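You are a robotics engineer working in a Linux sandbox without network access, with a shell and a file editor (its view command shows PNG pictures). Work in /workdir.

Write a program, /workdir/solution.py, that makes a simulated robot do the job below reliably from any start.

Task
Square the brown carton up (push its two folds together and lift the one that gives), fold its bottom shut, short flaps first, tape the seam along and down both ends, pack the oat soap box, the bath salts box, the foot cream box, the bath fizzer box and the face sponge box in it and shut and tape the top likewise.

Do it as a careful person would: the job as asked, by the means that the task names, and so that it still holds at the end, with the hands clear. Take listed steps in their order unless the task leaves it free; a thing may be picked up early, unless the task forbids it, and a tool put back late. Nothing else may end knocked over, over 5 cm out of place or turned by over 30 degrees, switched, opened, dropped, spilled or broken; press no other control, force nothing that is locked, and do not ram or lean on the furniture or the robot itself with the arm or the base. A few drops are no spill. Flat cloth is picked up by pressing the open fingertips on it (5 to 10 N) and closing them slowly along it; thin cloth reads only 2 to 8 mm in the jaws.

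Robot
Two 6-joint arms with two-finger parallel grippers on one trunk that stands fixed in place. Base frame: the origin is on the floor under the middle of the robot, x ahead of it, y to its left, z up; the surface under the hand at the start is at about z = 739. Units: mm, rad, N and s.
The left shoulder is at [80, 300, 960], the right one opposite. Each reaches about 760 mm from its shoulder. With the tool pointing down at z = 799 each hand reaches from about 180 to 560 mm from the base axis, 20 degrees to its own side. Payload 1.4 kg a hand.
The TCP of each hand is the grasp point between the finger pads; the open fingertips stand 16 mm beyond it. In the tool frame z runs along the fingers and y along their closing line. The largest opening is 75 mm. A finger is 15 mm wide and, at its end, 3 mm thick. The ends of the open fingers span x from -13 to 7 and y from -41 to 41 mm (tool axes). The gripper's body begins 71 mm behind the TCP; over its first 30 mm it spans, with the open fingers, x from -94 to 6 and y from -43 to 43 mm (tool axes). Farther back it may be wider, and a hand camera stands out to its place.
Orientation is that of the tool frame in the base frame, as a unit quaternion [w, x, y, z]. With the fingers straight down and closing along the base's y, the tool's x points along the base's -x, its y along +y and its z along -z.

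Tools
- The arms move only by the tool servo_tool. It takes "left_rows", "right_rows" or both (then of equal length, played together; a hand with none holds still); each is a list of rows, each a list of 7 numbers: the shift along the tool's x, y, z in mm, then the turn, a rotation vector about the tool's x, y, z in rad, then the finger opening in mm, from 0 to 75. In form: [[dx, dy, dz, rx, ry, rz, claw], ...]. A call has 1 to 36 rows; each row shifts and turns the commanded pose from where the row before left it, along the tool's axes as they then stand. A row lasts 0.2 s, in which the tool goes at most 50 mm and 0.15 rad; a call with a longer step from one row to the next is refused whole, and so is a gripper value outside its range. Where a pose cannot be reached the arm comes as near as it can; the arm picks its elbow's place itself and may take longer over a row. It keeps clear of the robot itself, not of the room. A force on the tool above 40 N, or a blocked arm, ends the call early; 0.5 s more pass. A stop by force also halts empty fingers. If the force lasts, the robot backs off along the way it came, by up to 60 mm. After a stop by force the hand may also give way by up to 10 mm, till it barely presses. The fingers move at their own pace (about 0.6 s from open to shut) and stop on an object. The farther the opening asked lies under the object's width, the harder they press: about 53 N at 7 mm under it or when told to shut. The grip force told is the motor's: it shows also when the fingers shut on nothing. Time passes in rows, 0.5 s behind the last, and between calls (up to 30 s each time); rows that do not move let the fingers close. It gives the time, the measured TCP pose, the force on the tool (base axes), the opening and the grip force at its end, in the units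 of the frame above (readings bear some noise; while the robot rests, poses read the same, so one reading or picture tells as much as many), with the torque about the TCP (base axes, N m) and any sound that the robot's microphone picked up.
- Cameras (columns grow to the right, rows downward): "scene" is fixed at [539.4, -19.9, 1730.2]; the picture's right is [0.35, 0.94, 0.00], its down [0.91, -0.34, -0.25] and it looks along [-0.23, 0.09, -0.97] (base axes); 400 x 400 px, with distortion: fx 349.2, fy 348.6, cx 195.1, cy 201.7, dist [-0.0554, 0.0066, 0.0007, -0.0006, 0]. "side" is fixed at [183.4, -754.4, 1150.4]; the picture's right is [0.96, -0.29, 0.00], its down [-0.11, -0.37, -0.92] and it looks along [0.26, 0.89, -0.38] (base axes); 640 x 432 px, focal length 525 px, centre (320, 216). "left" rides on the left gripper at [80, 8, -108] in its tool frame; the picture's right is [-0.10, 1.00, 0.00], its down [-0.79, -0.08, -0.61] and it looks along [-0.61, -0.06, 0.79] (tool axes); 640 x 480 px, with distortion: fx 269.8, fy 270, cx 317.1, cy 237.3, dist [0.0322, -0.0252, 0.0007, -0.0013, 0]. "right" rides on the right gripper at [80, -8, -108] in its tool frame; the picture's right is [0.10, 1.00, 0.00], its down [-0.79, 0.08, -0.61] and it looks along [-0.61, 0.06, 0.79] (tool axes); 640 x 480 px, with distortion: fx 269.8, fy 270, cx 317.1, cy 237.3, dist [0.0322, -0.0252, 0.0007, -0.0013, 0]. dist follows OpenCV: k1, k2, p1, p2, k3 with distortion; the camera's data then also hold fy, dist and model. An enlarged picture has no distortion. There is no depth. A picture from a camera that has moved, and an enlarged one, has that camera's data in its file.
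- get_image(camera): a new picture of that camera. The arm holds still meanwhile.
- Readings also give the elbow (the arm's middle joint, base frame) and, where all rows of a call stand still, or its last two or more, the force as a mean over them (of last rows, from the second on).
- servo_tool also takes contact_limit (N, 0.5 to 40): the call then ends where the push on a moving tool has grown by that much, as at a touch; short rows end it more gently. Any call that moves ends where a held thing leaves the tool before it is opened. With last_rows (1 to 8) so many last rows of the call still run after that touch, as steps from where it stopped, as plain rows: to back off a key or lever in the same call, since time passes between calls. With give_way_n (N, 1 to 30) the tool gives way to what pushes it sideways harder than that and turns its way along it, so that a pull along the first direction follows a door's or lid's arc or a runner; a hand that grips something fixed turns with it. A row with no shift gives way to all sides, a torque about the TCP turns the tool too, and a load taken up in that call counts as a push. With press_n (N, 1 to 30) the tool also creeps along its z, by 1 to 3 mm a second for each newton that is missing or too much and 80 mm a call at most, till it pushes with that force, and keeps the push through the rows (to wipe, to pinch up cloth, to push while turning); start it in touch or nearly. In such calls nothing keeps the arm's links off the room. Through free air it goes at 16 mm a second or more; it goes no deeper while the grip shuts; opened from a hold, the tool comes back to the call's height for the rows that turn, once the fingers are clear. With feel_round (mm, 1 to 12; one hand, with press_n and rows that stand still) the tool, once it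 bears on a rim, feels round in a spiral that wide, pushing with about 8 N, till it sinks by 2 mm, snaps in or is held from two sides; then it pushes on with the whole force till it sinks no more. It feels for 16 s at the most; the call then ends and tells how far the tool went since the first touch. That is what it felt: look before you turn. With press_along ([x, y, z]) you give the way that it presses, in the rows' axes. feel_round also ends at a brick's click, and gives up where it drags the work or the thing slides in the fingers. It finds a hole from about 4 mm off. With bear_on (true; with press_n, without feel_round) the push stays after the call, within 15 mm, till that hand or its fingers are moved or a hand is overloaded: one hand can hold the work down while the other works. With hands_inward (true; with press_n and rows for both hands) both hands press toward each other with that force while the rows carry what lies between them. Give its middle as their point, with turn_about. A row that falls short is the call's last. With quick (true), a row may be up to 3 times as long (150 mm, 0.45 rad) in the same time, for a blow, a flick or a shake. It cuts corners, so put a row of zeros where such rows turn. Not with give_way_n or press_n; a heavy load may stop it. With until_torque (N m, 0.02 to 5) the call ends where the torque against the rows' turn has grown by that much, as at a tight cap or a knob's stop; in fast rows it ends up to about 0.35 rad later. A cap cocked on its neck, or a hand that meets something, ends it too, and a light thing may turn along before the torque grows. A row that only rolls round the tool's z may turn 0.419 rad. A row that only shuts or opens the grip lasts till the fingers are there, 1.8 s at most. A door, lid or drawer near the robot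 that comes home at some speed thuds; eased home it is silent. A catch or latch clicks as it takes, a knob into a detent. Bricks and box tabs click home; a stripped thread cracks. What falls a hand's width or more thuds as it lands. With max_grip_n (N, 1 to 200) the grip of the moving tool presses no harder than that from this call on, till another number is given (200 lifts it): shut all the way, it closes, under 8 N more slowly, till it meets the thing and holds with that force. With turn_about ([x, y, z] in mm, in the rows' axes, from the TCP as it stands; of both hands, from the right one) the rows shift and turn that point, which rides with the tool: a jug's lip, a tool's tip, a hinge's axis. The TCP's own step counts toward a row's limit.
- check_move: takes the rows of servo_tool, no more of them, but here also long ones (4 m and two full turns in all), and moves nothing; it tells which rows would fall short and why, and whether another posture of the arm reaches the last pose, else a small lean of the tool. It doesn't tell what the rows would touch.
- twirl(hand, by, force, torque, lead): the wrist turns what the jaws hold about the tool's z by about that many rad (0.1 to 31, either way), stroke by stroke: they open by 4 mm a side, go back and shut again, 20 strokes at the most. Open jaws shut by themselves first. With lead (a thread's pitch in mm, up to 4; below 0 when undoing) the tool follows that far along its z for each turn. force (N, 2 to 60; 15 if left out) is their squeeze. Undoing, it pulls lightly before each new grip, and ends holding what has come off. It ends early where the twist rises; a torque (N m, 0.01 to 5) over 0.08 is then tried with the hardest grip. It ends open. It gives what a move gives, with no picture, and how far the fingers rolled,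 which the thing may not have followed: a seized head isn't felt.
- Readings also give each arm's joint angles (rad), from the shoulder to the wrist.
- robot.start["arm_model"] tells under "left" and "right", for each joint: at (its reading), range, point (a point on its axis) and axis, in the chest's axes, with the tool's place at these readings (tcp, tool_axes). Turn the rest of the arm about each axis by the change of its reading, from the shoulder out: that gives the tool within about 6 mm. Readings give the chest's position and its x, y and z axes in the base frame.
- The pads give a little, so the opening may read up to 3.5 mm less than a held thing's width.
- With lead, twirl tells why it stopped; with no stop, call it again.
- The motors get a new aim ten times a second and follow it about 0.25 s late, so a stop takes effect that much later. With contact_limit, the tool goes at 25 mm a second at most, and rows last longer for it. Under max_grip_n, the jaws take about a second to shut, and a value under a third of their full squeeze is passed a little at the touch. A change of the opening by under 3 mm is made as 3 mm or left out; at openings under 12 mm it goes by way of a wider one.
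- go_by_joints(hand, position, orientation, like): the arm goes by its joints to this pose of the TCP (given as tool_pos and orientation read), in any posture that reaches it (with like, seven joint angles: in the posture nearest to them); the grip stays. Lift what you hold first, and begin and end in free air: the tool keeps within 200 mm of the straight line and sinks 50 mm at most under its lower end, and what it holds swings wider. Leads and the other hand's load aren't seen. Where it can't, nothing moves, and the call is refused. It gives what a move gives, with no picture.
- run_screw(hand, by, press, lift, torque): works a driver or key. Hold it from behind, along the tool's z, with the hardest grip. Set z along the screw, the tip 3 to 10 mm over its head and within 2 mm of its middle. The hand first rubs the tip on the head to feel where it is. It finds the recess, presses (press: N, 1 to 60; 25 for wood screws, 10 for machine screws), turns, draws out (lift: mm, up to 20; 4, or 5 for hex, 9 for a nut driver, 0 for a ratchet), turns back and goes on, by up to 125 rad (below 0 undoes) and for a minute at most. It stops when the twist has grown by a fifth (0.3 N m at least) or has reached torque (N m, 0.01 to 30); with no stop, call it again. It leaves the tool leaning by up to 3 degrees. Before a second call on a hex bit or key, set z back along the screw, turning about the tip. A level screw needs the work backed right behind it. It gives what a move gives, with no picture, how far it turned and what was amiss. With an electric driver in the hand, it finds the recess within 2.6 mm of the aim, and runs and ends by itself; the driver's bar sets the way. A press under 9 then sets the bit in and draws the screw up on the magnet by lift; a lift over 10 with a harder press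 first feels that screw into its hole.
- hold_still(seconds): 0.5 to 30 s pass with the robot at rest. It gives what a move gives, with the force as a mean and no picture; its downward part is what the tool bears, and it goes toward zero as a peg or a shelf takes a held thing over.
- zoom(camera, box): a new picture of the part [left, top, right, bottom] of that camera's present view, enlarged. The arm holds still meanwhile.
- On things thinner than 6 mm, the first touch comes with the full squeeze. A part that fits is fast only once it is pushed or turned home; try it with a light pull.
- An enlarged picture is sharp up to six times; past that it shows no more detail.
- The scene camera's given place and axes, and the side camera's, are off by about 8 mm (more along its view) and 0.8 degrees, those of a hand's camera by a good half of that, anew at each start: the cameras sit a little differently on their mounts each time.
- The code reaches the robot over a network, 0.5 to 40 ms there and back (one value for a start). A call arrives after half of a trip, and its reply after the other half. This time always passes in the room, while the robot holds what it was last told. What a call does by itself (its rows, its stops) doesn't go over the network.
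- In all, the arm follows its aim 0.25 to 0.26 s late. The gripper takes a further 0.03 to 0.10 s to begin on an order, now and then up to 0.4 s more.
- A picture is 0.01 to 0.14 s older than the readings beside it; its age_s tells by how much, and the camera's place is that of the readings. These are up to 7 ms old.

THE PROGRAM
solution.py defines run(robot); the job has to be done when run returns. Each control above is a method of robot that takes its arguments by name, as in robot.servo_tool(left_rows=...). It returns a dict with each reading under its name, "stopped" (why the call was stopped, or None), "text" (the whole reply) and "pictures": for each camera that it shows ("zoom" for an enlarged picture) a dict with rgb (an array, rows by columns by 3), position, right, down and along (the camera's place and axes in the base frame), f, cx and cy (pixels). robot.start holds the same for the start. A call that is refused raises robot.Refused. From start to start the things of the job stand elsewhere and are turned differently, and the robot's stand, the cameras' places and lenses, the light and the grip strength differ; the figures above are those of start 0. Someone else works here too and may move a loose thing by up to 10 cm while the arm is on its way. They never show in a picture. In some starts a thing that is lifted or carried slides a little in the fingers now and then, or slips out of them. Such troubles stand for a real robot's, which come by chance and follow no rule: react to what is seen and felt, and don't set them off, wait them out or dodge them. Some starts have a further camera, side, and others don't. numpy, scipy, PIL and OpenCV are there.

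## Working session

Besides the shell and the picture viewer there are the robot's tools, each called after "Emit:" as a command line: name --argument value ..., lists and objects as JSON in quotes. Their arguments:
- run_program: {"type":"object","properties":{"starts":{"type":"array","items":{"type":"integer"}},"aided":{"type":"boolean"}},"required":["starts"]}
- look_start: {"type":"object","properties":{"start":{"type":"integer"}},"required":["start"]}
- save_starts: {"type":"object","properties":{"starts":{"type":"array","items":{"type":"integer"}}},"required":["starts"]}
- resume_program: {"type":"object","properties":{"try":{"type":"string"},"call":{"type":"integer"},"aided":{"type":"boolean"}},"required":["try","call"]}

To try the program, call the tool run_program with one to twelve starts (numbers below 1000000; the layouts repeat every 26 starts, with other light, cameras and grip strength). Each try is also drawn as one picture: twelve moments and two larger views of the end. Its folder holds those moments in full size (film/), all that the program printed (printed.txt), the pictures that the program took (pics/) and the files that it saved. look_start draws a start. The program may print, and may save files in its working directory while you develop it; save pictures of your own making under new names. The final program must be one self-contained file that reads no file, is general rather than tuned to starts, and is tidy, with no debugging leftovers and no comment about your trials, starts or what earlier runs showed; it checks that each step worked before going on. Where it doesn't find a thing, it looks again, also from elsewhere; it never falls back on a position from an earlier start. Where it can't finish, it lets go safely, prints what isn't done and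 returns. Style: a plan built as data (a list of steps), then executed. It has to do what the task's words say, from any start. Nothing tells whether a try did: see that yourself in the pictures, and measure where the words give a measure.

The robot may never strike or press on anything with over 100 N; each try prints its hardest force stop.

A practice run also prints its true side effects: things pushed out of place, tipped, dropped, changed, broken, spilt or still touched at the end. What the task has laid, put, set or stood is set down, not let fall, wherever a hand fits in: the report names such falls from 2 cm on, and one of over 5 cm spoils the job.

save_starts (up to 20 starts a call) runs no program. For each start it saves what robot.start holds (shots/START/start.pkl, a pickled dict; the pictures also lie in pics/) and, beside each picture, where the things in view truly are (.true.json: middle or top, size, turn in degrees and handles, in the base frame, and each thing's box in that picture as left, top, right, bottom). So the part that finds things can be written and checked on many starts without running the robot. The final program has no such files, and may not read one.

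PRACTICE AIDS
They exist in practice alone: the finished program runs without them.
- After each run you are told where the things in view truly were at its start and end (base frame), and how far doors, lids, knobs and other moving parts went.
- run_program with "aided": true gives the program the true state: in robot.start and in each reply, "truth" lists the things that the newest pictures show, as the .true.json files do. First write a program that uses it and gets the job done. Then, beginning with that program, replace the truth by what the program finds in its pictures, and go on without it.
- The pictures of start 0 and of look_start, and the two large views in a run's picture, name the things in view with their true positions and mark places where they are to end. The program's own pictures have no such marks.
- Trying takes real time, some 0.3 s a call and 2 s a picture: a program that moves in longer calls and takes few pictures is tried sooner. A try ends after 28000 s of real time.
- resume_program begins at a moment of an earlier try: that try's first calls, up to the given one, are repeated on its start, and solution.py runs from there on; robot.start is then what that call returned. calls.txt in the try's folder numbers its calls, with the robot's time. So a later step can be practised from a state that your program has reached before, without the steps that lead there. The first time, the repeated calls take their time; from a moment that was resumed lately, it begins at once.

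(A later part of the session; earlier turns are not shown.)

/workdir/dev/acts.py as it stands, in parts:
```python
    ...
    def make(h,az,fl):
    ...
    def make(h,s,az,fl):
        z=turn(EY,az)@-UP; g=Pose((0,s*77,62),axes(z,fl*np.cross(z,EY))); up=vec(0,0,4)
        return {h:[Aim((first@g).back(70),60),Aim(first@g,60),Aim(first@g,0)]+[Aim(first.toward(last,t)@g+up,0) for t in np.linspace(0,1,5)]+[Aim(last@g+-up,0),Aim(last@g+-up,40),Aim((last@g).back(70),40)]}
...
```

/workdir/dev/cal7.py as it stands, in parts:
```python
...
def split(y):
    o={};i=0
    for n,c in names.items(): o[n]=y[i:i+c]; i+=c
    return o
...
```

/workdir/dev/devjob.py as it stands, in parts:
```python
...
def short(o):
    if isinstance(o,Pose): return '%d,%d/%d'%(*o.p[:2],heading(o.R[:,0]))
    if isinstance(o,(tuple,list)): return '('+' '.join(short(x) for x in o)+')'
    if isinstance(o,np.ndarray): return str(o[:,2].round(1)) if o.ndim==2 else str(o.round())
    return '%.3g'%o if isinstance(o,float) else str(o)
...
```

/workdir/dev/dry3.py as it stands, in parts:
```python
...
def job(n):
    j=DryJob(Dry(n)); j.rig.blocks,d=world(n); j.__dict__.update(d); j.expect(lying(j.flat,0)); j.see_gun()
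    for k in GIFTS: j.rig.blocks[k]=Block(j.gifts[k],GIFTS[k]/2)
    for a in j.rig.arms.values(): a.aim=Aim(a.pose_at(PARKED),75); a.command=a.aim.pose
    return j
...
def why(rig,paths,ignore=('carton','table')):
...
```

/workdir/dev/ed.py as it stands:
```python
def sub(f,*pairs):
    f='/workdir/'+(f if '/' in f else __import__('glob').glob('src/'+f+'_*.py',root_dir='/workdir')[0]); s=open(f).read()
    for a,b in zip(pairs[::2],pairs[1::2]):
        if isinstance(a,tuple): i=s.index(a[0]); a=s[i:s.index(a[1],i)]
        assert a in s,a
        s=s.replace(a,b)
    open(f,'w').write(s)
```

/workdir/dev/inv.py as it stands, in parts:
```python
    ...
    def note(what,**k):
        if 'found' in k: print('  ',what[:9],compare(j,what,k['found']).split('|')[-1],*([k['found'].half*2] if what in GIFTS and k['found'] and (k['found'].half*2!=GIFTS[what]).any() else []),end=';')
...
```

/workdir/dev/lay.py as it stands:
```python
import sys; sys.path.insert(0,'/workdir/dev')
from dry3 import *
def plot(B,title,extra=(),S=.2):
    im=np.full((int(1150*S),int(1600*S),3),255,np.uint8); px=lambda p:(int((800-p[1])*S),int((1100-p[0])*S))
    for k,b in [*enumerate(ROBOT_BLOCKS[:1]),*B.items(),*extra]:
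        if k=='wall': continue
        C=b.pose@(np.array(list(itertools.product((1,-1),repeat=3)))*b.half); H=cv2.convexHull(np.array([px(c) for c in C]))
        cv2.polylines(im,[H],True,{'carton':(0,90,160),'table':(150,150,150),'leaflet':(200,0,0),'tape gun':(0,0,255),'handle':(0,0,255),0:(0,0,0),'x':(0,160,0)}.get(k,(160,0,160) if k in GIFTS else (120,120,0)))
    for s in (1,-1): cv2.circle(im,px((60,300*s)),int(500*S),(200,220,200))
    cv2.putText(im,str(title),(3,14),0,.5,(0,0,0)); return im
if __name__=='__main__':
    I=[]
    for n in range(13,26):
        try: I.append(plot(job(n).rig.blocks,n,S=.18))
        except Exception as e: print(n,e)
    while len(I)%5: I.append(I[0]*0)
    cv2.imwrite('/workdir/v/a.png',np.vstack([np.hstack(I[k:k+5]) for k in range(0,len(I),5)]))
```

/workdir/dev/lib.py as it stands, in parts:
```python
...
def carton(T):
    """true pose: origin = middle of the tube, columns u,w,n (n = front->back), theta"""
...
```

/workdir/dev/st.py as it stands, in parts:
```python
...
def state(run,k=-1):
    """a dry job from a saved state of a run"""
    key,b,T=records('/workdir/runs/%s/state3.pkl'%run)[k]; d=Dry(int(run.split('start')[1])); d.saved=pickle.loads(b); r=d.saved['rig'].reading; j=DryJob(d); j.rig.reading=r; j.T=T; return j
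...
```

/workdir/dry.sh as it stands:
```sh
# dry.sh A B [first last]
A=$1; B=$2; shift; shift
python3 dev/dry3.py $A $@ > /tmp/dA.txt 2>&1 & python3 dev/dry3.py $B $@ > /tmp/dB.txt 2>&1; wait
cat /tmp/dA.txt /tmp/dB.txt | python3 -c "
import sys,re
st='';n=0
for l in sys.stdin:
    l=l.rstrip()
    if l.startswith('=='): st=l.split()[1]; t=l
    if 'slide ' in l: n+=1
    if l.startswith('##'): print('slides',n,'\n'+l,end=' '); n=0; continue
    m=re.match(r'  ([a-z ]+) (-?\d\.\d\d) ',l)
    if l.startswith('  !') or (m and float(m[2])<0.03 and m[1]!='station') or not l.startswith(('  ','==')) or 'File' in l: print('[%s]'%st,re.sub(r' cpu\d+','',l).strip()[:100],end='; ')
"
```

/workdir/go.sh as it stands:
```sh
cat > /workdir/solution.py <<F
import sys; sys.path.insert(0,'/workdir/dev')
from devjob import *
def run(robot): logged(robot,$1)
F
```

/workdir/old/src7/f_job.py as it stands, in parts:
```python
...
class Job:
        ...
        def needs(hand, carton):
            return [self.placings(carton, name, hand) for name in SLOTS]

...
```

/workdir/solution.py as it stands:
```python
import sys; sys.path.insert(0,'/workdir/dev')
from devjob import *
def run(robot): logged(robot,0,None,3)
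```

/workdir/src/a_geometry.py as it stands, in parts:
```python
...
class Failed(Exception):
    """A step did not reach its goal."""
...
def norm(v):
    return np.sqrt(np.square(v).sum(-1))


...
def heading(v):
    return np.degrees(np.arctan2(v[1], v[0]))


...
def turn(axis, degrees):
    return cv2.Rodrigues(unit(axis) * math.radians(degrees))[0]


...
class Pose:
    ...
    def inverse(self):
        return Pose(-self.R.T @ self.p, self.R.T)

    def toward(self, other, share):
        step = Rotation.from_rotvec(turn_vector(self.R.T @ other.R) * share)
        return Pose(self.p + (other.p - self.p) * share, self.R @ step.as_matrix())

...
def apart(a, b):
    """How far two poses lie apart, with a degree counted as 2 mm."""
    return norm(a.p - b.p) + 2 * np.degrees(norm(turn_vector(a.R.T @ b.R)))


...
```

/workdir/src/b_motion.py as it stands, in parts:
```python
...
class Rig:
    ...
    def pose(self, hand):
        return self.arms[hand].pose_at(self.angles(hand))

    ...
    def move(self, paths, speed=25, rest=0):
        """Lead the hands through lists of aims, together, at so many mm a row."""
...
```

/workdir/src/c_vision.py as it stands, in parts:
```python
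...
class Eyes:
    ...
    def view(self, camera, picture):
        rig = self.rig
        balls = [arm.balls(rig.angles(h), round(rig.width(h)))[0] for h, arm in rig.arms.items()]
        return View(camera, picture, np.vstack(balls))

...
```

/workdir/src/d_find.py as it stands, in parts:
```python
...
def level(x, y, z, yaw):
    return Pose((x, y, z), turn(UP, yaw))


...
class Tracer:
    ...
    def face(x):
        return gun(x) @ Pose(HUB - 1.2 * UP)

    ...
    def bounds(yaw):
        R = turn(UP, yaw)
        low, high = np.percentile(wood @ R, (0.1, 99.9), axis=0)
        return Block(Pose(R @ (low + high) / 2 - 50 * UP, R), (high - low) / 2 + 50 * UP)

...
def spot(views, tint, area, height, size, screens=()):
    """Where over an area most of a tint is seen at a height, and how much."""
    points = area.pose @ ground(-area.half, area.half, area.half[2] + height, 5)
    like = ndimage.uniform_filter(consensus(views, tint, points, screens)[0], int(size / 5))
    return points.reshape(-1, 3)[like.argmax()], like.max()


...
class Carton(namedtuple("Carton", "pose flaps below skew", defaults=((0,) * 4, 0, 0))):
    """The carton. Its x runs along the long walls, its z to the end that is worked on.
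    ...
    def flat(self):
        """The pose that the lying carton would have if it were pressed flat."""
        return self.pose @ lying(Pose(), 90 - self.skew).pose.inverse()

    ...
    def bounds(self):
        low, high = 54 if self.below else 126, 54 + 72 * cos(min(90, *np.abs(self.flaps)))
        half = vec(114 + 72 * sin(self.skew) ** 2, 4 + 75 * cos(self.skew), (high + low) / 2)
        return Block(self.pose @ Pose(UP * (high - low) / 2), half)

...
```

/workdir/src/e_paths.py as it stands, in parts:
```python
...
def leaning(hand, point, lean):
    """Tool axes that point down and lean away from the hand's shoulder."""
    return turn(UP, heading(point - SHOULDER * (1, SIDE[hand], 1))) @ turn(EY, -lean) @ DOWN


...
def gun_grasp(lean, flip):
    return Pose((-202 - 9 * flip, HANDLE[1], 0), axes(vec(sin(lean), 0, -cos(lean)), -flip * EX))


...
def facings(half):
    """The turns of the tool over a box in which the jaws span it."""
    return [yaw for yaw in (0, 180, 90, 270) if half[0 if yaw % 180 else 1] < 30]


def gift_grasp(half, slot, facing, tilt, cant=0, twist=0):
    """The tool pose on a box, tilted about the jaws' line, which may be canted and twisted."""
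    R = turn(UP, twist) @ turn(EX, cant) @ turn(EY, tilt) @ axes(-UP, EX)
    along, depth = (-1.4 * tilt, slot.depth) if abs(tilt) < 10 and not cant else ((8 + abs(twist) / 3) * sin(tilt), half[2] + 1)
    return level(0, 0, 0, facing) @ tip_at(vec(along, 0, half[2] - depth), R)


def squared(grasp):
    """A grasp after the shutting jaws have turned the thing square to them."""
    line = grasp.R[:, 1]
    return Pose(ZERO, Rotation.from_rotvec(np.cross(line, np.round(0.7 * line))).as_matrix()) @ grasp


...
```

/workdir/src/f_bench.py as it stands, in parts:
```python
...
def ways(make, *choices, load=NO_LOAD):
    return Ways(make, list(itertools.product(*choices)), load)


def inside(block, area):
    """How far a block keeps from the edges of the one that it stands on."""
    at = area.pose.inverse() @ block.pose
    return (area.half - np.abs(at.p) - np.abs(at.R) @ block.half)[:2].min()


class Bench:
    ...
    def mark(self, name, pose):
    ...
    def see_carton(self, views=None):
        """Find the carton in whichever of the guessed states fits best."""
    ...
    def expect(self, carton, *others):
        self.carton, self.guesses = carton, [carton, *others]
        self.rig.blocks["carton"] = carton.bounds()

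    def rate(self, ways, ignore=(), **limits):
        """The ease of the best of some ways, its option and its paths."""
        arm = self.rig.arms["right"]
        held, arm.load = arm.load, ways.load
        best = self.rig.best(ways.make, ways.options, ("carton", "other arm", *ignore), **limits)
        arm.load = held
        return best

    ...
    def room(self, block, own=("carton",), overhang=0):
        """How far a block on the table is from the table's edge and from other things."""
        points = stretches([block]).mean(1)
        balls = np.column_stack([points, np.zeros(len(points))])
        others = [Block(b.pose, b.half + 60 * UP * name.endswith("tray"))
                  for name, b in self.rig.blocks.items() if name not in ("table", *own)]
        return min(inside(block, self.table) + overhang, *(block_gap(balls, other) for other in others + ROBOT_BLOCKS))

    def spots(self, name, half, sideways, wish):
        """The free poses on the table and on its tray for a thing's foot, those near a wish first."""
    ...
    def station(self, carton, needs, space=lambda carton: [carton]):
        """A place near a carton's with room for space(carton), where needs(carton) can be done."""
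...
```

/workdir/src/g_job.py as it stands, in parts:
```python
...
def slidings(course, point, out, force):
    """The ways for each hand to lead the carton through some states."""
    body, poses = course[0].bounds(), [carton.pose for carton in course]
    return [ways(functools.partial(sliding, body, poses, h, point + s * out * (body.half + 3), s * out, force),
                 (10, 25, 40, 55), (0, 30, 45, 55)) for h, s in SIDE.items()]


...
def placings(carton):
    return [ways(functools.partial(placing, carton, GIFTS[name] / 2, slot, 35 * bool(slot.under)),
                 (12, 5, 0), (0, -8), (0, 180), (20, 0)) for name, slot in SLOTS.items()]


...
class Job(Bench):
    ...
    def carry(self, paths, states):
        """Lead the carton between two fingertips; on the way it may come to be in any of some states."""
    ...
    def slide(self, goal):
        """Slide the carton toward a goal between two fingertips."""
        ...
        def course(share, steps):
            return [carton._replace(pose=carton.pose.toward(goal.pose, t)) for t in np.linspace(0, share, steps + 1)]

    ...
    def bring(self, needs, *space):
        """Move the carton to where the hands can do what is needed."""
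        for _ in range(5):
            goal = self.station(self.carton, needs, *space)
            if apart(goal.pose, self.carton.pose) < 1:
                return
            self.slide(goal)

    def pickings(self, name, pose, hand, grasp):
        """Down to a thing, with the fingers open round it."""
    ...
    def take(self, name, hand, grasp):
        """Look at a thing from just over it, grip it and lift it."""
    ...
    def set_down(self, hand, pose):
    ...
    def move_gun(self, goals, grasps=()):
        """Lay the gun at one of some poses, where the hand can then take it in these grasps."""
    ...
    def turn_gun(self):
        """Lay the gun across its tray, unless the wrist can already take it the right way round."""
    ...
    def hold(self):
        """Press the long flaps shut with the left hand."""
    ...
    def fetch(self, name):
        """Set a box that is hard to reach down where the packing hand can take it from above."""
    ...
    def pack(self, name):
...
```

```bash
cd /workdir/dev && cat > t.py <<'E'
from lay import *
I=[]
for n in map(int,sys.argv[1].split(',')):
    j=job(n); B=j.rig.blocks
    c=Carton(level(*j.flat.p[:2],j.height+BRIM,heading(j.flat.R[:,0])+180),(90,0,90,0))
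    s1=j.station(c,closings); 
    g={10:(562,-308,-59),17:(680,-275,-50),19:(616,-338,-59),23:(665,-255,-50)}[n]
    j.mark('tape gun',level(g[0],g[1],j.gun.p[2],g[2]))
    s2=j.station(c,closings); j.expect(s2)
    I.append(plot(B,n,[('x',s1.bounds())],S=.3)[40:280,60:400])
cv2.imwrite('/workdir/v/%s.png'%sys.argv[2],np.hstack(I))
E
python3 t.py 10,17 b > /tmp/a.txt & python3 t.py 19,23 c > /tmp/b.txt; wait; cat /tmp/a.txt /tmp/b.txt; python3 -c "
import cv2,numpy as np
cv2.imwrite('/workdir/v/a.png',np.hstack([cv2.imread('/workdir/v/%s.png'%k) for k in 'bc']))"
```

```text
  station 0.09 (483 45.8 156 69.8) cpu4
  station 0.09 (483 45.8 156 69.8) cpu9
  station -0.03 (483 106 157 125) cpu8
  station -0.03 (483 106 157 125) cpu16
  station 0.15 (500 33 149 99.1) cpu5
  station 0.14 (500 33 149 99.1) cpu11
  station 0.04 (500 76 153 141) cpu9
  station 0.04 (500 76 153 141) cpu18
```

View /workdir/v/a.png

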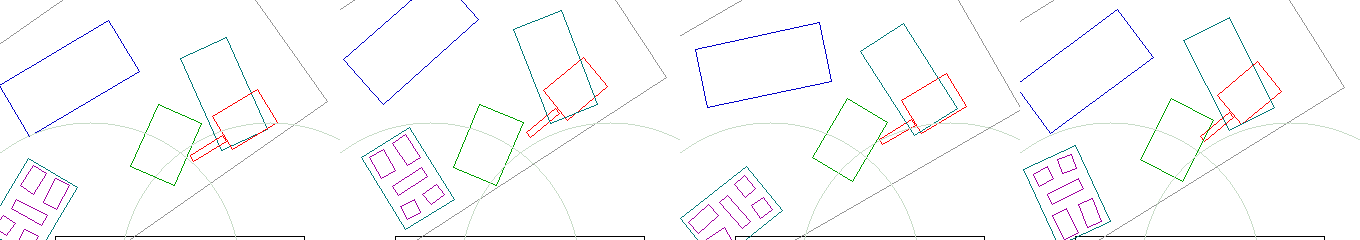

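```bash
cd /workdir/dev && cat > t.py <<'E'
from lay import *
I=[]
for n in (10,17,19,23):
    j=job(n); B=j.rig.blocks; tb=j.table
    j.expect(Carton(level(*{10:(483,46),17:(483,106),19:(500,33),23:(500,76)}[n],j.height+BRIM,154),(90,45,90,45)))
    guns=[]
    for x in (70,85,100):
      for y in range(-560,0,20):
        p=tb.pose@vec(x-tb.half[0],y,50)
        if j.room(Block(Pose(p+29*UP,tb.pose.R),vec(42,42,29)),('tape gun','handle'))>25:
          for yaw in range(0,360,10):
            g=level(*p,yaw)@Pose((105,-60,29))
            if j.room(Block(g @ Pose((-140, 45, 0)), vec(155, 50, 29)),("tape gun", "handle", "tape tray"), 200) > 20: guns.append(g)
    o=[]
    for cant in (0,7,-7):
        g=Pose(HANDLE, turn(EX, cant)) @ Pose(-HANDLE) @ TAPING_GRASP
        e,op,P=j.rate(ways(lambda p:j.pickings('tape gun',p,'right',g),guns),B); o.append('%d: %.2f %s'%(cant,e,short(op[0])))
        if cant==0: why(j.rig,P,list(B)); G=op[0]
    print(n,len(guns),*o)
    print('   first',*['%d/%d %.2f'%(l,f,j.rate(ways(lambda:j.pickings('tape gun',G,'right',gun_grasp(l,f))),B)[0]) for l in (15,30,45,55) for f in (1,)])
    j.mark('tape gun',G); I.append(plot(B,n,S=.3)[40:280,100:440])
cv2.imwrite('/workdir/v/a.png',np.hstack(I))
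E
python3 t.py
```

```text
    right 0.20:reach 0.25:reach 0.28:j5
10 432 0: 0.20 591,-465/-69 7: 0.25 614,-473/-69 -7: 0.12 736,-320/50
   first 15/1 0.14 30/1 0.22 45/1 0.25 55/1 -0.09
    right -0.09:reach -0.05:reach -0.04:reach
17 540 0: -0.09 684,-445/-59 7: 0.08 684,-445/-59 -7: -0.11 705,-443/-50
   first 15/1 -0.19 30/1 -0.02 45/1 0.11 55/1 0.18
    right 0.17:j5 0.16:j5 0.16:j5
19 328 0: 0.16 600,-520/-69 7: 0.33 566,-522/-80 -7: 0.12 721,-367/50
   first 15/1 0.13 30/1 0.26 45/1 0.36 55/1 0.26
    right 0.07:reach 0.10:reach 0.10:j5
23 432 0: 0.07 660,-444/-59 7: 0.11 673,-436/-59 -7: 0.02 773,-281/50
   first 15/1 -0.03 30/1 0.14 45/1 0.26 55/1 0.32
```

View /workdir/v/a.png

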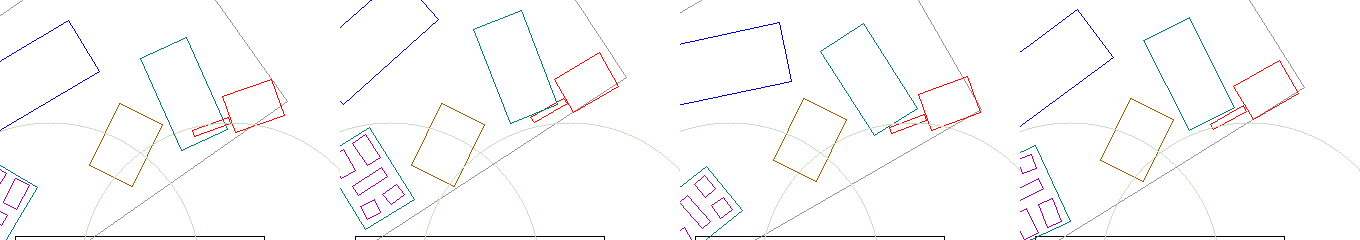

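```bash
cd /workdir && python3 - <<'E'
import sys; sys.path.insert(0,'dev')
from ed import sub
sub('a',('    bend = math.acos(min(1,','    a1 = math.atan2(high'),'''    bend = math.acos((min(max(span, 20), 514) ** 2 - UPPER_ARM ** 2 - FOREARM ** 2) / (2 * UPPER_ARM * FOREARM))
''')
sub('d','''    for _ in range(2):
        points = face(x) @ spokes''','''    for _ in range(2 if (face(x).inverse() @ view.pose.p)[2] > 40 else 0):
        points = face(x) @ spokes''')
sub('f','b.half + 60 * UP * name.endswith("tray"))','b.half + 60 * UP * (name != "leaflet"))',
('    def spots(','    def station('),'''    def spots(self, name, half, wish):
        """The free poses on its tray and on the table for a thing's foot, those near a wish first."""
        tray, table = "gift tray" if name in GIFTS else "tape tray", self.table
        block = self.rig.blocks[tray]
        places = [(block.pose @ Pose((x, y, 1)), tray) for x in (0, -30, 30) for y in range(-100, 101, 25)]
        places += [(table.pose @ Pose(table.half * (-1, 0, 1) + (x, y, 0)), None)
                   for x in range(75, 400, 45) for y in range(-520, 521, 26)]
        for place, under in sorted(places, key=lambda spot: norm((spot[0].p - wish)[:2]) + 150 * (not spot[1]))[:180]:
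            for yaw in range(0, 360, 15):
                foot = Block(place @ level(*half * UP, yaw), half)
                if (not under or inside(foot, block) > 20) and self.room(foot, (name, "handle", under)) > 25:
                    yield foot.pose

''')
sub('g',('    def move_gun(','    def hold('),'''    def turn_gun(self):
        """Lay the gun crosswise, unless the wrist can already take it the right way round."""
        as_it_lies = ways(lambda: self.pickings("tape gun", self.gun, "right", TAPING_GRASP))
        if self.rate(as_it_lies, self.rig.blocks)[0] < -0.12:
            guns = (hub @ Pose(-HUB * (1, 1, 0)) for hub in self.spots("tape gun", vec(42, 42, 29), self.gun @ HUB))
            guns = (gun for gun in guns if self.room(Block(gun @ Pose((-140, 45, 0)), vec(155, 50, 29)),
                                                     ("tape gun", "handle", "tape tray"), 200) > 20)
            self.relay("tape gun", "right", GUN_GRASPS, guns, [TAPING_GRASP])

    def return_gun(self):
        homes = [self.gun_home @ level(*HUB, yaw) @ Pose(-HUB - back * EX) for back in (0, 15) for yaw in (0, 8, -8)]
        self.relay("tape gun", "right", GUN_GRASPS, homes, GUN_GRASPS)
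        if apart(self.gun @ Pose(HUB), self.gun_home @ Pose(HUB)) > 50:
            raise Failed("the tape gun is not at its place")

''',
('    def fetch(','    def pack('),'''    def fetch(self, name):
        """Set a box that is hard to reach down where the packing hand can take it from above."""
        half = self.rig.blocks[name].half
        grasps = [gift_grasp(half, SLOTS[name], facing, *slant) for slant in SLANTS for facing in facings(half)]
        self.relay(name, PACKER, grasps, self.spots(name, half, vec(400, 260, 0)), grasps[:len(facings(half))])

''',
'''GIFT_GRASPS = sorted(itertools.product(range(-60, 61, 15), (0, 10, -10, 20, -20), (0, 12, -12, 24, -24)),
                     key=lambda grasp: np.abs(grasp) @ (1, 4, 3))
''','''SLANTS = sorted(itertools.product(range(-60, 61, 15), (0, 10, -10, 20, -20), (0, 12, -12, 24, -24)),
                key=lambda slant: np.abs(slant) @ (1, 4, 3))
GUN_GRASPS = [gun_grasp(lean, flip) for lean in (0, 15, 30, 42, 52) for flip in (1, -1)]
''',
'''    # ------------------------------------------------------------ squaring
''','''    def relay(self, name, hand, grasps, places, later):
        """Move a thing to one of some places, where the hand can take it in one of the later grasps."""
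        def rate(pose, grasps, least=-1):
            takings = ways(functools.partial(self.pickings, name, pose, hand), grasps)
            return self.rate(takings, self.rig.blocks, enough=EASY, least=least)[0]

        eases = [rate(self.place(name), [grasp]) for grasp in grasps]
        grasps = [grasp for grasp, ease in zip(grasps, eases) if ease >= np.clip(max(eases), -0.15, 0.1)][:4]
        best, choice = -0.2, None
        for place in places:
            then = rate(place, later, best)
            for grasp in grasps if then > best else ():
                ease = min(then, rate(place, [squared(grasp)], best), EASY)
                if ease > best:
                    best, choice = ease, (grasp, place)
            if best >= 0.2:
                break
        if not choice:
            raise Failed("the arm has no room for moving the " + name)
        self.note("relay", ease=best, option=(max(eases), choice[1], choice[0].R))  # DEV
        self.take(name, hand, choice[0])
        self.set_down(hand, choice[1])

    # ------------------------------------------------------------ squaring
''')
E
cd dev; cat > t.py <<'E'
from lay import *
j=job(14); B=j.rig.blocks
for k in GIFTS: B.pop(k)
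c=Carton(level(367,-71,j.height+54,40.4),(90,0,90,0),90); j.expect(c); goal=c._replace(pose=level(427,-191,j.height+54,124))
for grip in [(vec(0,a,10),EX) for a in (0,35,-35)]+[(vec(a,0,10),s*EY) for a in (0,60,-60) for s in (1,)]:
  for sh in (0,.3):
    C=[c._replace(pose=c.pose.toward(goal.pose,t)) for t in np.linspace(0,sh,3)]
    R=[j.rate(w,['table']) for w in slidings(C,*grip,8)]; print(grip[0],grip[1],sh,short([r[:2] for r in R]))
    if sh and grip[0][0] in(60,) or sh and grip[0][1]==-35: why(j.rig,R[0][2]|R[1][2])
E
python3 t.py
```

```text
[ 0.  0. 10.] [1. 0. 0.] 0 ((0.422 (40 55)) (-0.579 (10 55)))
[ 0.  0. 10.] [1. 0. 0.] 0.3 ((0.422 (40 55)) (-0.579 (10 55)))
[ 0. 35. 10.] [1. 0. 0.] 0 ((0.528 (40 55)) (-0.647 (40 0)))
[ 0. 35. 10.] [1. 0. 0.] 0.3 ((0.386 (40 55)) (-0.65 (10 30)))
[  0. -35.  10.] [1. 0. 0.] 0 ((0.328 (55 55)) (-0.44 (10 55)))
[  0. -35.  10.] [1. 0. 0.] 0.3 ((0.322 (40 45)) (-0.44 (10 55)))
    left 0.32:reach 0.44:reach 0.38:near0 0.49:near0 0.61:near0 0.64:gift t 0.70:j4
    right -0.44:0 -0.24:j2 -0.20:j2 0.07:j2 0.45:j2 0.46:j2 0.45:j4
[ 0.  0. 10.] [0. 1. 0.] 0 ((0.0805 (10 55)) (0.516 (40 55)))
[ 0.  0. 10.] [0. 1. 0.] 0.3 ((0.0759 (55 0)) (-0.287 (10 30)))
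[60.  0. 10.] [0. 1. 0.] 0 ((0.374 (10 45)) (0.35 (40 55)))
[60.  0. 10.] [0. 1. 0.] 0.3 ((0.251 (55 0)) (-0.725 (10 30)))
    left 0.36:j2 0.37:j2 0.42:j2 0.44:j2 0.29:near0 0.45:j2 0.25:0
    right -0.05:reach 0.08:reach 0.12:reach -0.12:reach -0.73:near0 -0.52:near0 -0.52:reach
[-60.   0.  10.] [0. 1. 0.] 0 ((-0.303 (40 30)) (0.504 (25 45)))
[-60.   0.  10.] [0. 1. 0.] 0.3 ((-0.303 (40 30)) (0.127 (40 55)))
```

```bash
cd /workdir && python3 - <<'E'
import sys; sys.path.insert(0,'dev')
from ed import sub
sub('g',('        def course(share, steps):','        paths = {h: way.make(*best[1])'),'''        def course(last, steps):
            return [carton._replace(pose=carton.pose.toward(last, t)) for t in np.linspace(0, 1, steps + 1)]

        stages = [Pose(carton.pose.toward(goal, shift).p, carton.pose.toward(goal, swing).R)
                  for shift, swing in ((1, 1), (0.6, 0.6), (0.3, 0.3), (1, 0.05), (0.05, 0.5))]
        best = 0, None
        for stage, grip in itertools.product(stages, grips):
            share = apart(carton.pose, stage) / apart(carton.pose, goal)
            if 0.35 * share > best[0]:
                rated = [self.rate(way, ["table"], enough=0.35, least=best[0] / share)
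                         for way in leadings(course(stage, 4), *grip, force)]
                merit = share * min(rated[0][0], rated[1][0], 0.35 - norm(grip[0]) / 600)
                if merit > best[0] + 0.001:
                    best = merit, (stage, grip, *rated)
        if not best[1]:
            raise Failed("the arms have no room for moving the carton")
        stage, grip, left, right = best[1]
        self.note("slide", option=(stage, grip[0], left[:2], right[:2]))  # DEV
        states = course(stage, math.ceil(apart(carton.pose, stage) / 25))
''','            self.slide(goal)\n','            self.slide(goal.pose)\n')
E
sh dry.sh 14,17,19,1,9 20,23,10,24,11
```

```text
Still running in the background as job /tmp/bash_jobs.1000/f00ce5f15911 (pid 12393).
```

```bash
cat /tmp/bash_jobs.1000/f00ce5f15911/stdout | sed -E "s/\[[0-9]+\] ! \('(right|left)'[0-9, ]*\) margin -?0.0[01] \[\]; //g"; echo; grep -hE "relay|####" /tmp/dA.txt /tmp/dB.txt | sed -E 's/ cpu[0-9]+//' | tr -s ' ' | tr '\n' ';' | sed 's/#####/\n/g'
```

```text
slides 0 
##### 14 [8] bring it within reach: the arms have no room for moving the carton; slides 9 
##### 17 [2] ! ('left', 567, 311, 268, 113) margin 0.66 ['gift tray']; [4] the short flaps 0.01 ((0 30) (40 -30)); [6] relay -0.09 (0.299 699,-449/-57 [ 0.8  0.  -0.6]); [6] ! ('right', 567, 455, 214) margin -0.04 []; [6] ! ('right', 567, 475, 234) margin -0.04 []; slides 15 
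##### 19 [6] relay -0.00 (0.475 648,-499/-60 [ 0.7  0.  -0.7]); [6] ! ('right', 567, 455, 205) margin 0.05 ['tape tray']; [6] ! ('right', 567, 475, 233, 218) margin 0.05 ['tape tray']; [6] ! ('right', 567, 475, 233, 219) margin 0.05 ['tape tray']; slides 14 
##### 1 [10] ! ('left', 567, 504, 499, 257, 205) margin 0.13 ['gift tray']; slides 9 
##### 9 [10] ! ('left', 567, 504, 499, 257, 205) margin 0.16 ['gift tray']; slides 13 
##### 20 [1] ! ('right', 567, 302, 266, 110) margin 0.59 [0]; [8] ! ('right', 567, 484, 177, 167, 132, 113) margin 0.48 [0]; [15] fold the short top flaps in: the arms have no room for moving the carton; slides 11 
##### 23 [6] ! ('right', 567, 455, 205) margin 0.15 ['tape tray']; [6] ! ('right', 567, 475, 233, 218) margin 0.15 ['tape tray']; [6] ! ('right', 567, 475, 233, 219) margin 0.15 ['tape tray']; slides 15 
##### 10 slides 16 
##### 24 [9] ! ('left', 567, 504, 499, 257, 205) margin 0.49 ['gift tray']; slides 11 
##### 11 [9] ! ('left', 567, 504, 499, 257, 205) margin 0.26 ['gift tray']; 

 14; relay 0.25 (0.565 314,-555/-108 [ 0. 0. -1.]);
 17; relay -0.09 (0.299 699,-449/-57 [ 0.8 0. -0.6]); relay 0.25 (0.236 890,-109/24 [ 0.8 0. -0.6]);
 19; relay -0.00 (0.475 648,-499/-60 [ 0.7 0. -0.7]); relay 0.25 (0.495 842,-120/35 [ 0.7 0. -0.7]);
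 1; relay 0.25 (0.54 340,-550/-105 [ 0. 0. -1.]); relay 0.25 (0.454 394,264/-10 [-0. -0.2 -1. ]); relay 0.25 (0.0748 394,264/-10 [ 0.1 -0.3 -0.9]); relay 0.25 (0.597 394,264/49 [ 0.5 -0. -0.9]); relay 0.25 (0.557 394,264/-10 [ 0.5 -0. -0.9]); relay 0.23 (0.258 394,264/-10 [ 0.7 -0. -0.7]); relay 0.25 (0.559 525,-538/-13 [ 0. 0. -1.]);
 9; relay 0.25 (0.674 363,-652/-109 [ 0. 0. -1.]); relay 0.25 (0.453 469,235/-14 [-0. -0.2 -1. ]); relay 0.25 (0.0722 469,235/136 [-0.3 -0.3 -0.9]); relay 0.25 (0.597 469,235/45 [ 0.5 -0. -0.9]); relay 0.25 (0.557 469,235/-14 [ 0.5 -0. -0.9]); relay 0.25 (0.283 469,235/-14 [ 0.7 0.1 -0.7]); relay 0.25 (0.43 549,-653/-17 [ 0. 0. -1.]);
 20; relay 0.25 (0.573 286,-583/-118 [ 0. 0. -1.]); relay 0.25 (0.629 436,181/166 [-0.3 0. -1. ]); relay 0.25 (0.589 412,174/106 [-0. -0.3 -1. ]); relay 0.25 (0.777 412,174/106 [-0. -0.5 -0.9]);
 23; relay 0.10 (0.365 659,-426/-58 [ 0.7 0. -0.7]); relay 0.25 (0.484 362,247/77 [-0.3 0. -1. ]); relay 0.25 (0.433 386,293/107 [-0.3 0. -1. ]); relay 0.22 (0.345 864,-87/22 [ 0.7 0. -0.7]);
 10; relay 0.11 (0.755 678,-100/69 [ 0.5 0. -0.9]); relay 0.25 (0.32 800,-132/25 [ 0.5 0. -0.9]);
 24; relay 0.25 (0.595 624,-321/57 [ 0.3 0. -1. ]); relay 0.25 (0.319 377,260/2 [-0. -0.3 -0.9]); relay 0.25 (0.629 523,368/86 [ 0.3 -0. -1. ]); relay 0.25 (0.577 528,343/11 [ 0.5 -0. -0.9]); relay 0.22 (0.789 538,294/101 [-0.3 0. -1. ]); relay 0.25 (0.359 633,-426/0 [ 0. 0. -1.]);
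 11; relay 0.25 (0.755 599,-549/29 [ 0.3 0. -1. ]); relay 0.25 (0.44 392,259/109 [-0.5 -0.3 -0.8]); relay 0.25 (0.0192 392,259/125 [-0.5 -0.5 -0.7]); relay 0.25 (0.399 392,259/49 [ 0.7 -0. -0.7]); relay 0.25 (0.565 392,259/-10 [ 0.5 -0. -0.9]); relay 0.24 (0.469 392,259/-10 [ 0.7 -0.1 -0.7]); relay 0.25 (0.421 595,-594/2 [ 0. 0. -1.]);
```

```bash
sed -n '/== 7/,/#####/p' /tmp/dA.txt | head -22 | grep -v lags | cut -c1-110; sed -n '/== 7/,/#####/p' /tmp/dB.txt | head -70 | grep -E '==|station|slide' | cut -c1-110 | head -24
```

```text
== 7 turn the carton over (430 s, #221)
  station 0.11 (333 -138 83.2 239) cpu39
  slide  (387,-133/104 [ 0.  0. 10.] (0.576 (10 45)) (0.144 (55 55))) cpu40
  station 0.12 (327 -104 88 99.1) cpu45
  slide  (327,-103/88 [ 0. 35. 10.] (0.576 (10 45)) (0.537 (25 45))) cpu45
  station 0.22 (327 -104 88 0) cpu45
  turning the carton over 0.38 (10 55) cpu46
  turning the carton over 0.22 (10 30) cpu46
  station 0.12 (382 -111 88 150) cpu47
  slide  (382,-111/88 [ 0.  0. 10.] (0.399 (10 55)) (0.403 (25 30))) cpu47
  station 0.25 (382 -111 88 0) cpu47
  turning the carton over 0.43 (10 45) cpu47
  turning the carton over 0.43 (10 45) cpu47
== 8 bring it within reach (548 s, #303)
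  station 0.11 (380 -55.6 28 268) cpu55
  slide  (380,-55/85 [ 0.  0. 10.] (0.352 (10 45)) (0.4 (25 30))) cpu55
== 7 turn the carton over (396 s, #204)
  station 0.11 (333 -138 81 248) cpu31
  slide  (386,-130/103 [ 0.  0. 10.] (0.576 (10 45)) (0.129 (55 55))) cpu32
  station 0.15 (342 -150 79.4 97.2) cpu34
  slide  (341,-150/79 [ 0. 35. 10.] (0.576 (10 45)) (0.299 (25 30))) cpu34
  station 0.25 (342 -150 79.4 0) cpu34
  station 0.13 (423 -128 79.4 134) cpu35
  slide  (423,-128/79 [ 0.  0. 10.] (0.427 (40 30)) (0.4 (25 30))) cpu35
  station 0.25 (423 -128 79.4 0) cpu36
== 8 bring it within reach (522 s, #286)
  station 0.05 (359 -92.6 19.4 324) cpu51
  slide  (359,-92/76 [  0. -35.  10.] (0.268 (40 30)) (0.401 (25 30))) cpu52
  station 0.11 (329 -92.6 52.4 78) cpu58
  slide  (329,-92/75 [  0. -35.  10.] (0.621 (10 45)) (0.221 (10 45))) cpu60
  station 0.11 (344 -92.6 55.2 55) cpu66
  slide  (344,-92/74 [  0. -35.  10.] (0.621 (10 45)) (0.221 (10 45))) cpu67
  station 0.09 (359 -82.6 22.2 122) cpu76
  slide  (359,-82/71 [  0. -35.  10.] (0.508 (10 45)) (0.4 (10 45))) cpu78
  station 0.11 (329 -92.6 51.6 71.6) cpu85
  slide  (350,-85/65 [  0. -35.  10.] (0.425 (25 30)) (0.0318 (10 45))) cpu87
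== 9 pack the bath salts (635 s, #356)
== 10 pack the oat soap (668 s, #376)
== 11 make room between them (699 s, #395)
== 12 pack the foot cream (712 s, #405)
```

```bash
cd /workdir && python3 - <<'E'
import sys; sys.path.insert(0,'dev')
from ed import sub
sub('e','force, lean, tilt):','force, roll, lean, tilt):','leaning(hand, at @ point, lean)\n','leaning(hand, at @ point, lean) @ turn(UP, roll)\n')
sub('g','                 (10, 25, 40, 55), (0, 30, 45, 55))','                 (0, 75, -75), (10, 25, 40, 55), (0, 30, 45, 55))','force), (10, 25, 40), [0])','force), [0], (10, 25, 40), [0])')
E
cd dev; cat > t.py <<'E'
from lay import *
j=job(14); B=j.rig.blocks
for x in (340,380,430,480):
 for az in (10,30,50,70,90,110,130,150,170):
  c=Carton(level(x,-70,j.height+54,az),(0,0,0,0),90); j.expect(c); o=[]
  for grip in [(vec(0,0,10),EX),(vec(0,0,10),EY*(1 if az<90 else -1))]:
    W=slidings([c],*grip,8); e0=min(j.rate(w._replace(options=w.options[:16]),['table'])[0] for w in W); R=[j.rate(w,['table']) for w in W]; o.append('%5.2f>%5.2f'%(e0,min(r[0] for r in R)))
  print('%d:'%az,*o,end=' |')
 print()
E
python3 t.py | sed 's/0\././g'
```

```text
10: -.65>-.45  .51> .51 |30: -.65>-.32  .05> .05 |50: -.60> .10 -.34>-.19 |70: -.14> .29 -.47>-.47 |90:  .56> .57 -.75>-.53 |110:  .15> .15 -.56>-.24 |130: -.41>-.32 -.58>-.31 |150: -.60>-.37 -.24> .05 |170: -.49>-.48  .40> .49 |
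10: -.56>-.25  .51> .57 |30: -.60>-.19  .42> .42 |50: -.40> .08  .09> .09 |70:  .30> .45 -.38>-.10 |90:  .55> .60 -.89>-.51 |110:  .41> .49 -.37> .07 |130: -.10>-.10 -.34> .14 |150: -.39>-.19  .20> .36 |170: -.42>-.27  .60> .60 |
10: -1.16>-.40  .49> .65 |30: -.35> .10  .44> .52 |50:  .18> .33  .15> .35 |70:  .59> .59 -.60>-.17 |90:  .60> .61 -1.27>-1.25 |110:  .37> .57 -.21>-.17 |130:  .30> .38  .19> .31 |150: -.08>-.03  .41> .41 |170: -.59>-.59  .60> .62 |
10: -1.26>-.93  .54> .62 |30: -.23>-.15  .29> .52 |50:  .34> .34 -.09> .18 |70:  .41> .41 -.86>-.30 |90:  .61> .61 -1.51>-1.51 |110:  .41> .52 -.48>-.34 |130:  .22> .22  .29> .29 |150: -.20>-.20  .51> .51 |170: -1.32>-1.22  .45> .45 |
```

```bash
cd /workdir/dev; cat > t.py <<'E'
from lay import *
for n in (14,20):
 j=job(n); B=j.rig.blocks; print(n,short(B['gift tray'].pose))
 for x in (350,380,410,440,470):
  o=[]
  for az in range(0,180,20):
   for y in range(100,-200,-5):
    c=Carton(level(x,y,j.height+54,az),(0,0,0,0),90)
    if j.room(c.bounds(),overhang=45)>=18: break
   j.expect(c); o.append('%d:%d %.2f'%(az,y,min(j.rate(w,['table'])[0] for w in placings(c))))
  print(x,*o,sep=' |')
E
python3 t.py | sed 's/0\././g'
```

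```text
14 421,193/106
350 |0:-35 .26 |20:-40 .28 |40:-70 .27 |60:-90 .14 |80:-80 .03 |100:-65 .05 |120:-85 -.11 |140:-90 -.12 |160:-55 .11
380 |0:-35 .12 |20:-30 .22 |40:-60 .20 |60:-80 .19 |80:-80 -.09 |100:-60 -.04 |120:-75 -.17 |140:-85 -.30 |160:-65 -.07
410 |0:-35 -.03 |20:-20 .11 |40:-55 .11 |60:-70 .13 |80:-75 -.12 |100:-55 -.15 |120:-65 -.43 |140:-75 -.43 |160:-65 -.31
440 |0:-35 -.18 |20:-10 .00 |40:-45 .04 |60:-65 -.00 |80:-65 -.08 |100:-50 -.41 |120:-55 -.46 |140:-65 -.41 |160:-60 -.44
470 |0:-25 -.39 |20:0 -.06 |40:-35 -.04 |60:-55 -.12 |80:-55 -.02 |100:-40 -.36 |120:-50 -.44 |140:-55 -.51 |160:-50 -.44
20 493,166/106
350 |0:-60 .14 |20:-85 .23 |40:-120 .04 |60:-95 .12 |80:-90 -.03 |100:-105 -.17 |120:-95 -.17 |140:-75 -.05 |160:-55 .10
380 |0:-60 .00 |20:-75 .18 |40:-110 -.05 |60:-115 .08 |80:-100 -.20 |100:-100 -.52 |120:-120 -.41 |140:-90 -.42 |160:-65 -.08
410 |0:-65 -.16 |20:-70 .13 |40:-100 -.13 |60:-120 -.09 |80:-105 -.16 |100:-95 -.45 |120:-115 -.50 |140:-115 -.50 |160:-75 -.44
440 |0:-65 -.29 |20:-60 .06 |40:-90 -.19 |60:-110 -.19 |80:-110 -.14 |100:-90 -.48 |120:-105 -.57 |140:-115 -.64 |160:-85 -.48
470 |0:-60 -.35 |20:-50 .00 |40:-85 -.29 |60:-100 -.40 |80:-105 -.17 |100:-85 -.43 |120:-95 -.65 |140:-105 -.73 |160:-95 -.64
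```

```bash
cd /workdir && python3 - <<'E'
import sys; sys.path.insert(0,'dev')
from ed import sub
sub('d','''    def bent(self, k, angle):''','''    def at(self, pose):
        """The carton at a pose; standing, it takes the end to the robot's left for its +x."""
        if pose.R[1, 0] > 0 or abs(pose.R[2, 2]) < 0.9:
            return self._replace(pose=pose)
        return self._replace(pose=pose @ level(0, 0, 0, 180), flaps=self.flaps[2:] + self.flaps[:2])

    def course(self, last, steps):
        return [self._replace(pose=self.pose.toward(last, t)) for t in np.linspace(0, 1, steps + 1)]

    def bent(self, k, angle):''')
sub('f','''                for need in needs(moved) if ease > least else ():''','''                for need in needs(carton.at(moved.pose)) if ease > least else ():''')
sub('g',('    def slide(self, goal):','    def bring('),'''    def leading(self, carton, last, least):
        """The ease of sliding the carton to a pose, and the paths of two fingertips that do it."""
        leadings = draggings if carton.is_flat else slidings
        if carton.is_flat:
            force, grips = 5, [(vec(25, -3, along), EX) for along in (0, 35, -35)]
        else:
            force, z = (6 + len(self.packed) / 2, 10) if carton.below else (2 + carton.flaps[0] / 22, -22)
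            grips = [(vec(0, along, z), s * EX) for along in (0, 35, -35) for s in (1, -1)]
            if abs(carton.pose.R[2, 2]) > 0.9:
                grips += [(vec(along, 0, z), s * EY) for along in (0, 60, -60) for s in (1, -1)]
        rough, fine = carton.course(last, 4), carton.course(last, 1 + int(apart(carton.pose, last) / 25))
        room = min(self.room(state.bounds(), overhang=55) for state in rough[1:])
        best = least, None
        for point, out in grips:
            ease, options = min(0.35, 0.2 + room / 60) - norm(point) / 600, []
            for way in leadings(rough, point, out, force):
                if ease > best[0] and (rough[2].pose.R @ out)[1] > 0:
                    rated, option, _ = self.rate(way, ["table"], enough=0.35, least=best[0])
                    ease, options = min(ease, rated), [*options, option]
            if options and ease > best[0]:
                both = zip(SIDE, leadings(fine + fine[-1:], point, out, force), options)
                best = ease, {h: way.make(*option)[h] for h, way, option in both}
                best[1]["left"][0].pose.how = point, out, options  # DEV
        return best

    def slide(self, goal):
        """Slide the carton to a goal, or to a stage from where another grip leads on."""
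        carton, last = self.carton, goal
        best, paths = self.leading(carton, goal, 0)
        for out, swing in itertools.product((0, 45, 90), (0.5, 0.3, 0.7, 0, 1)):
            if best > 0.17:
                break
            stage = Pose((carton.pose.p + goal.p) / 2 + out * EX, carton.pose.toward(goal, swing).R)
            ease, first = self.leading(carton, stage, best)
            if first:
                ease = min(ease, self.leading(carton._replace(pose=stage), goal, best or 0.01)[0])
            if ease > best:
                best, paths, last = ease, first, stage
        if not paths:
            raise Failed("the arms have no room for moving the carton")
        self.note("slide", ease=best, option=(last, paths["left"][0].pose.how))  # DEV
        self.carry(paths, [carton.at(state.pose) for state in carton.course(last, 2)[:0:-1]])
        self.expect(carton.at(last))
        self.see_carton()

''')
E
timeout 570 sh dry.sh 14,17,4 20,23,21 | sed -E "s/\[[0-9]+\] ! \('(right|left)'[0-9, ]*\) margin -?0.0[01] \[\]; //g"; echo; grep -E "^==|slide" /tmp/dA.txt | head -34| grep -B1 slide | grep -v '^--' | cut -c1-100
```

```text
slides 0 
##### 14 slides 12 
##### 17 [2] ! ('left', 575, 319, 276, 113) margin 0.66 ['gift tray']; [4] the short flaps 0.01 ((0 30) (40 -30)); [6] relay -0.09 (0.299 699,-449/-57 [ 0.8  0.  -0.6]); [6] ! ('right', 575, 463, 222) margin -0.04 []; [6] ! ('right', 575, 483, 242) margin -0.04 []; slides 10 
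##### 4 [12] ! ('left', 575, 512, 507, 265, 213) margin 0.21 ['gift tray']; slides 9 
##### 20 [1] ! ('right', 575, 310, 274, 110) margin 0.59 [0]; slides 10 
##### 23 [6] ! ('right', 575, 463, 213) margin 0.15 ['tape tray']; [6] ! ('right', 575, 483, 241, 226) margin 0.15 ['tape tray']; [6] ! ('right', 575, 483, 241, 227) margin 0.15 ['tape tray']; slides 11 
##### 21 
== 1 push the carton's folds (0 s, #1)
  slide 0.31 (419,-162/70 ([25. -3.  0.] [1. 0. 0.] ((0 25 0) (0 10 0)))) cpu7
== 5 fold the long bottom (163 s, #71)
  slide 0.21 (429,-121/122 ([  0. -35. -22.] [1. 0. 0.] ((0 25 30) (0 40 45)))) cpu30
  slide 0.24 (459,-131/134 ([ 60.   0. -22.] [-0. -1. -0.] ((0 55 55) (75 40 0)))) cpu33
== 7 turn the carton over (410 s, #209)
  slide 0.20 (399,-131/110 ([  0. -35.  10.] [1. 0. 0.] ((0 10 45) (75 40 45)))) cpu39
  slide 0.33 (339,-131/86 ([ 0.  0. 10.] [1. 0. 0.] ((0 10 45) (75 25 30)))) cpu40
  slide 0.33 (378,-146/86 ([ 0.  0. 10.] [1. 0. 0.] ((0 25 30) (0 25 30)))) cpu42
== 8 bring it within reach (541 s, #292)
  slide 0.16 (481,-95/38 ([ 0. 35. 10.] [1. 0. 0.] ((-75 40 30) (75 10 30)))) cpu57
  slide 0.29 (376,-65/26 ([ 0.  0. 10.] [0. 1. 0.] ((-75 10 30) (0 40 45)))) cpu62
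== 15 fold the short top (767 s, #436)
  slide 0.25 (361,-85/46 ([60.  0. 10.] [0. 1. 0.] ((0 25 30) (75 25 45)))) cpu67
== 16 fold the long top (829 s, #462)
  slide 0.04 (458,-110/46 ([ 0.  0. 10.] [1. 0. 0.] ((0 55 55) (75 25 0)))) cpu92
  slide 0.22 (458,-120/88 ([ 0. 35. 10.] [1. 0. 0.] ((-75 40 30) (75 10 30)))) cpu103
  slide 0.21 (458,-120/132 ([ 0. 35. 10.] [1. 0. 0.] ((0 10 45) (75 25 30)))) cpu110
== 1 push the carton's folds (0 s, #1)
  slide 0.21 (482,75/113 ([25. -3. 35.] [1. 0. 0.] ((0 10 0) (0 40 0)))) cpu5
```

```bash
cd /workdir && python3 - <<'E'
import sys; sys.path.insert(0,'dev')
from ed import sub
sub('f','''            return 0.08 * move.any() + norm(move * (1, 1, 2)) / 3000''','''            return 0.08 * move.any() + norm(move * (1, 1, 2)) / 3000 + max(0, 410 - carton.pose.p[0] - move[0]) / 1500''')
E
timeout 570 sh dry.sh 14 15 | sed -E "s/\[[0-9]+\] ! \('(right|left)'[0-9, ]*\) margin -?0.0[01] \[\]; //g"; echo; grep -hE "slide" /tmp/dA.txt /tmp/dB.txt | cut -c8-26 | tr -d '\n'; sh go.sh 0,None,3
```

```text
slides 0 
##### 14 slides 12 
##### 15 [1] squaring -0.01 (30 0.4 -20); [1] ! ('left', 575, 310, 276, 113) margin 0.70 ['gift tray']; [2] squaring -0.05 (30 0 20); 
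 0.31 (419,-162/70  0.26 (444,-76/124  0.26 (474,-76/152  0.19 (324,-86/108  0.33 (368,-82/104  0.12 (445,-49/51 ( 0.27 (415,-49/41 ( 0.33 (400,-39/29 ( 0.29 (415,-54/47 ( 0.29 (415,-74/59 ( 0.17 (490,-64/115  0.26 (460,-104/131 0.18 (450,-45/116  0.24 (450,-95/124  0.24 (450,-155/132 0.18 (330,-175/96  0.30 (368,-151/96  0.12 (455,-81/54 ( 0.24 (395,-41/54 ( 0.24 (425,-76/92 ( 0.22 (455,-116/132
```

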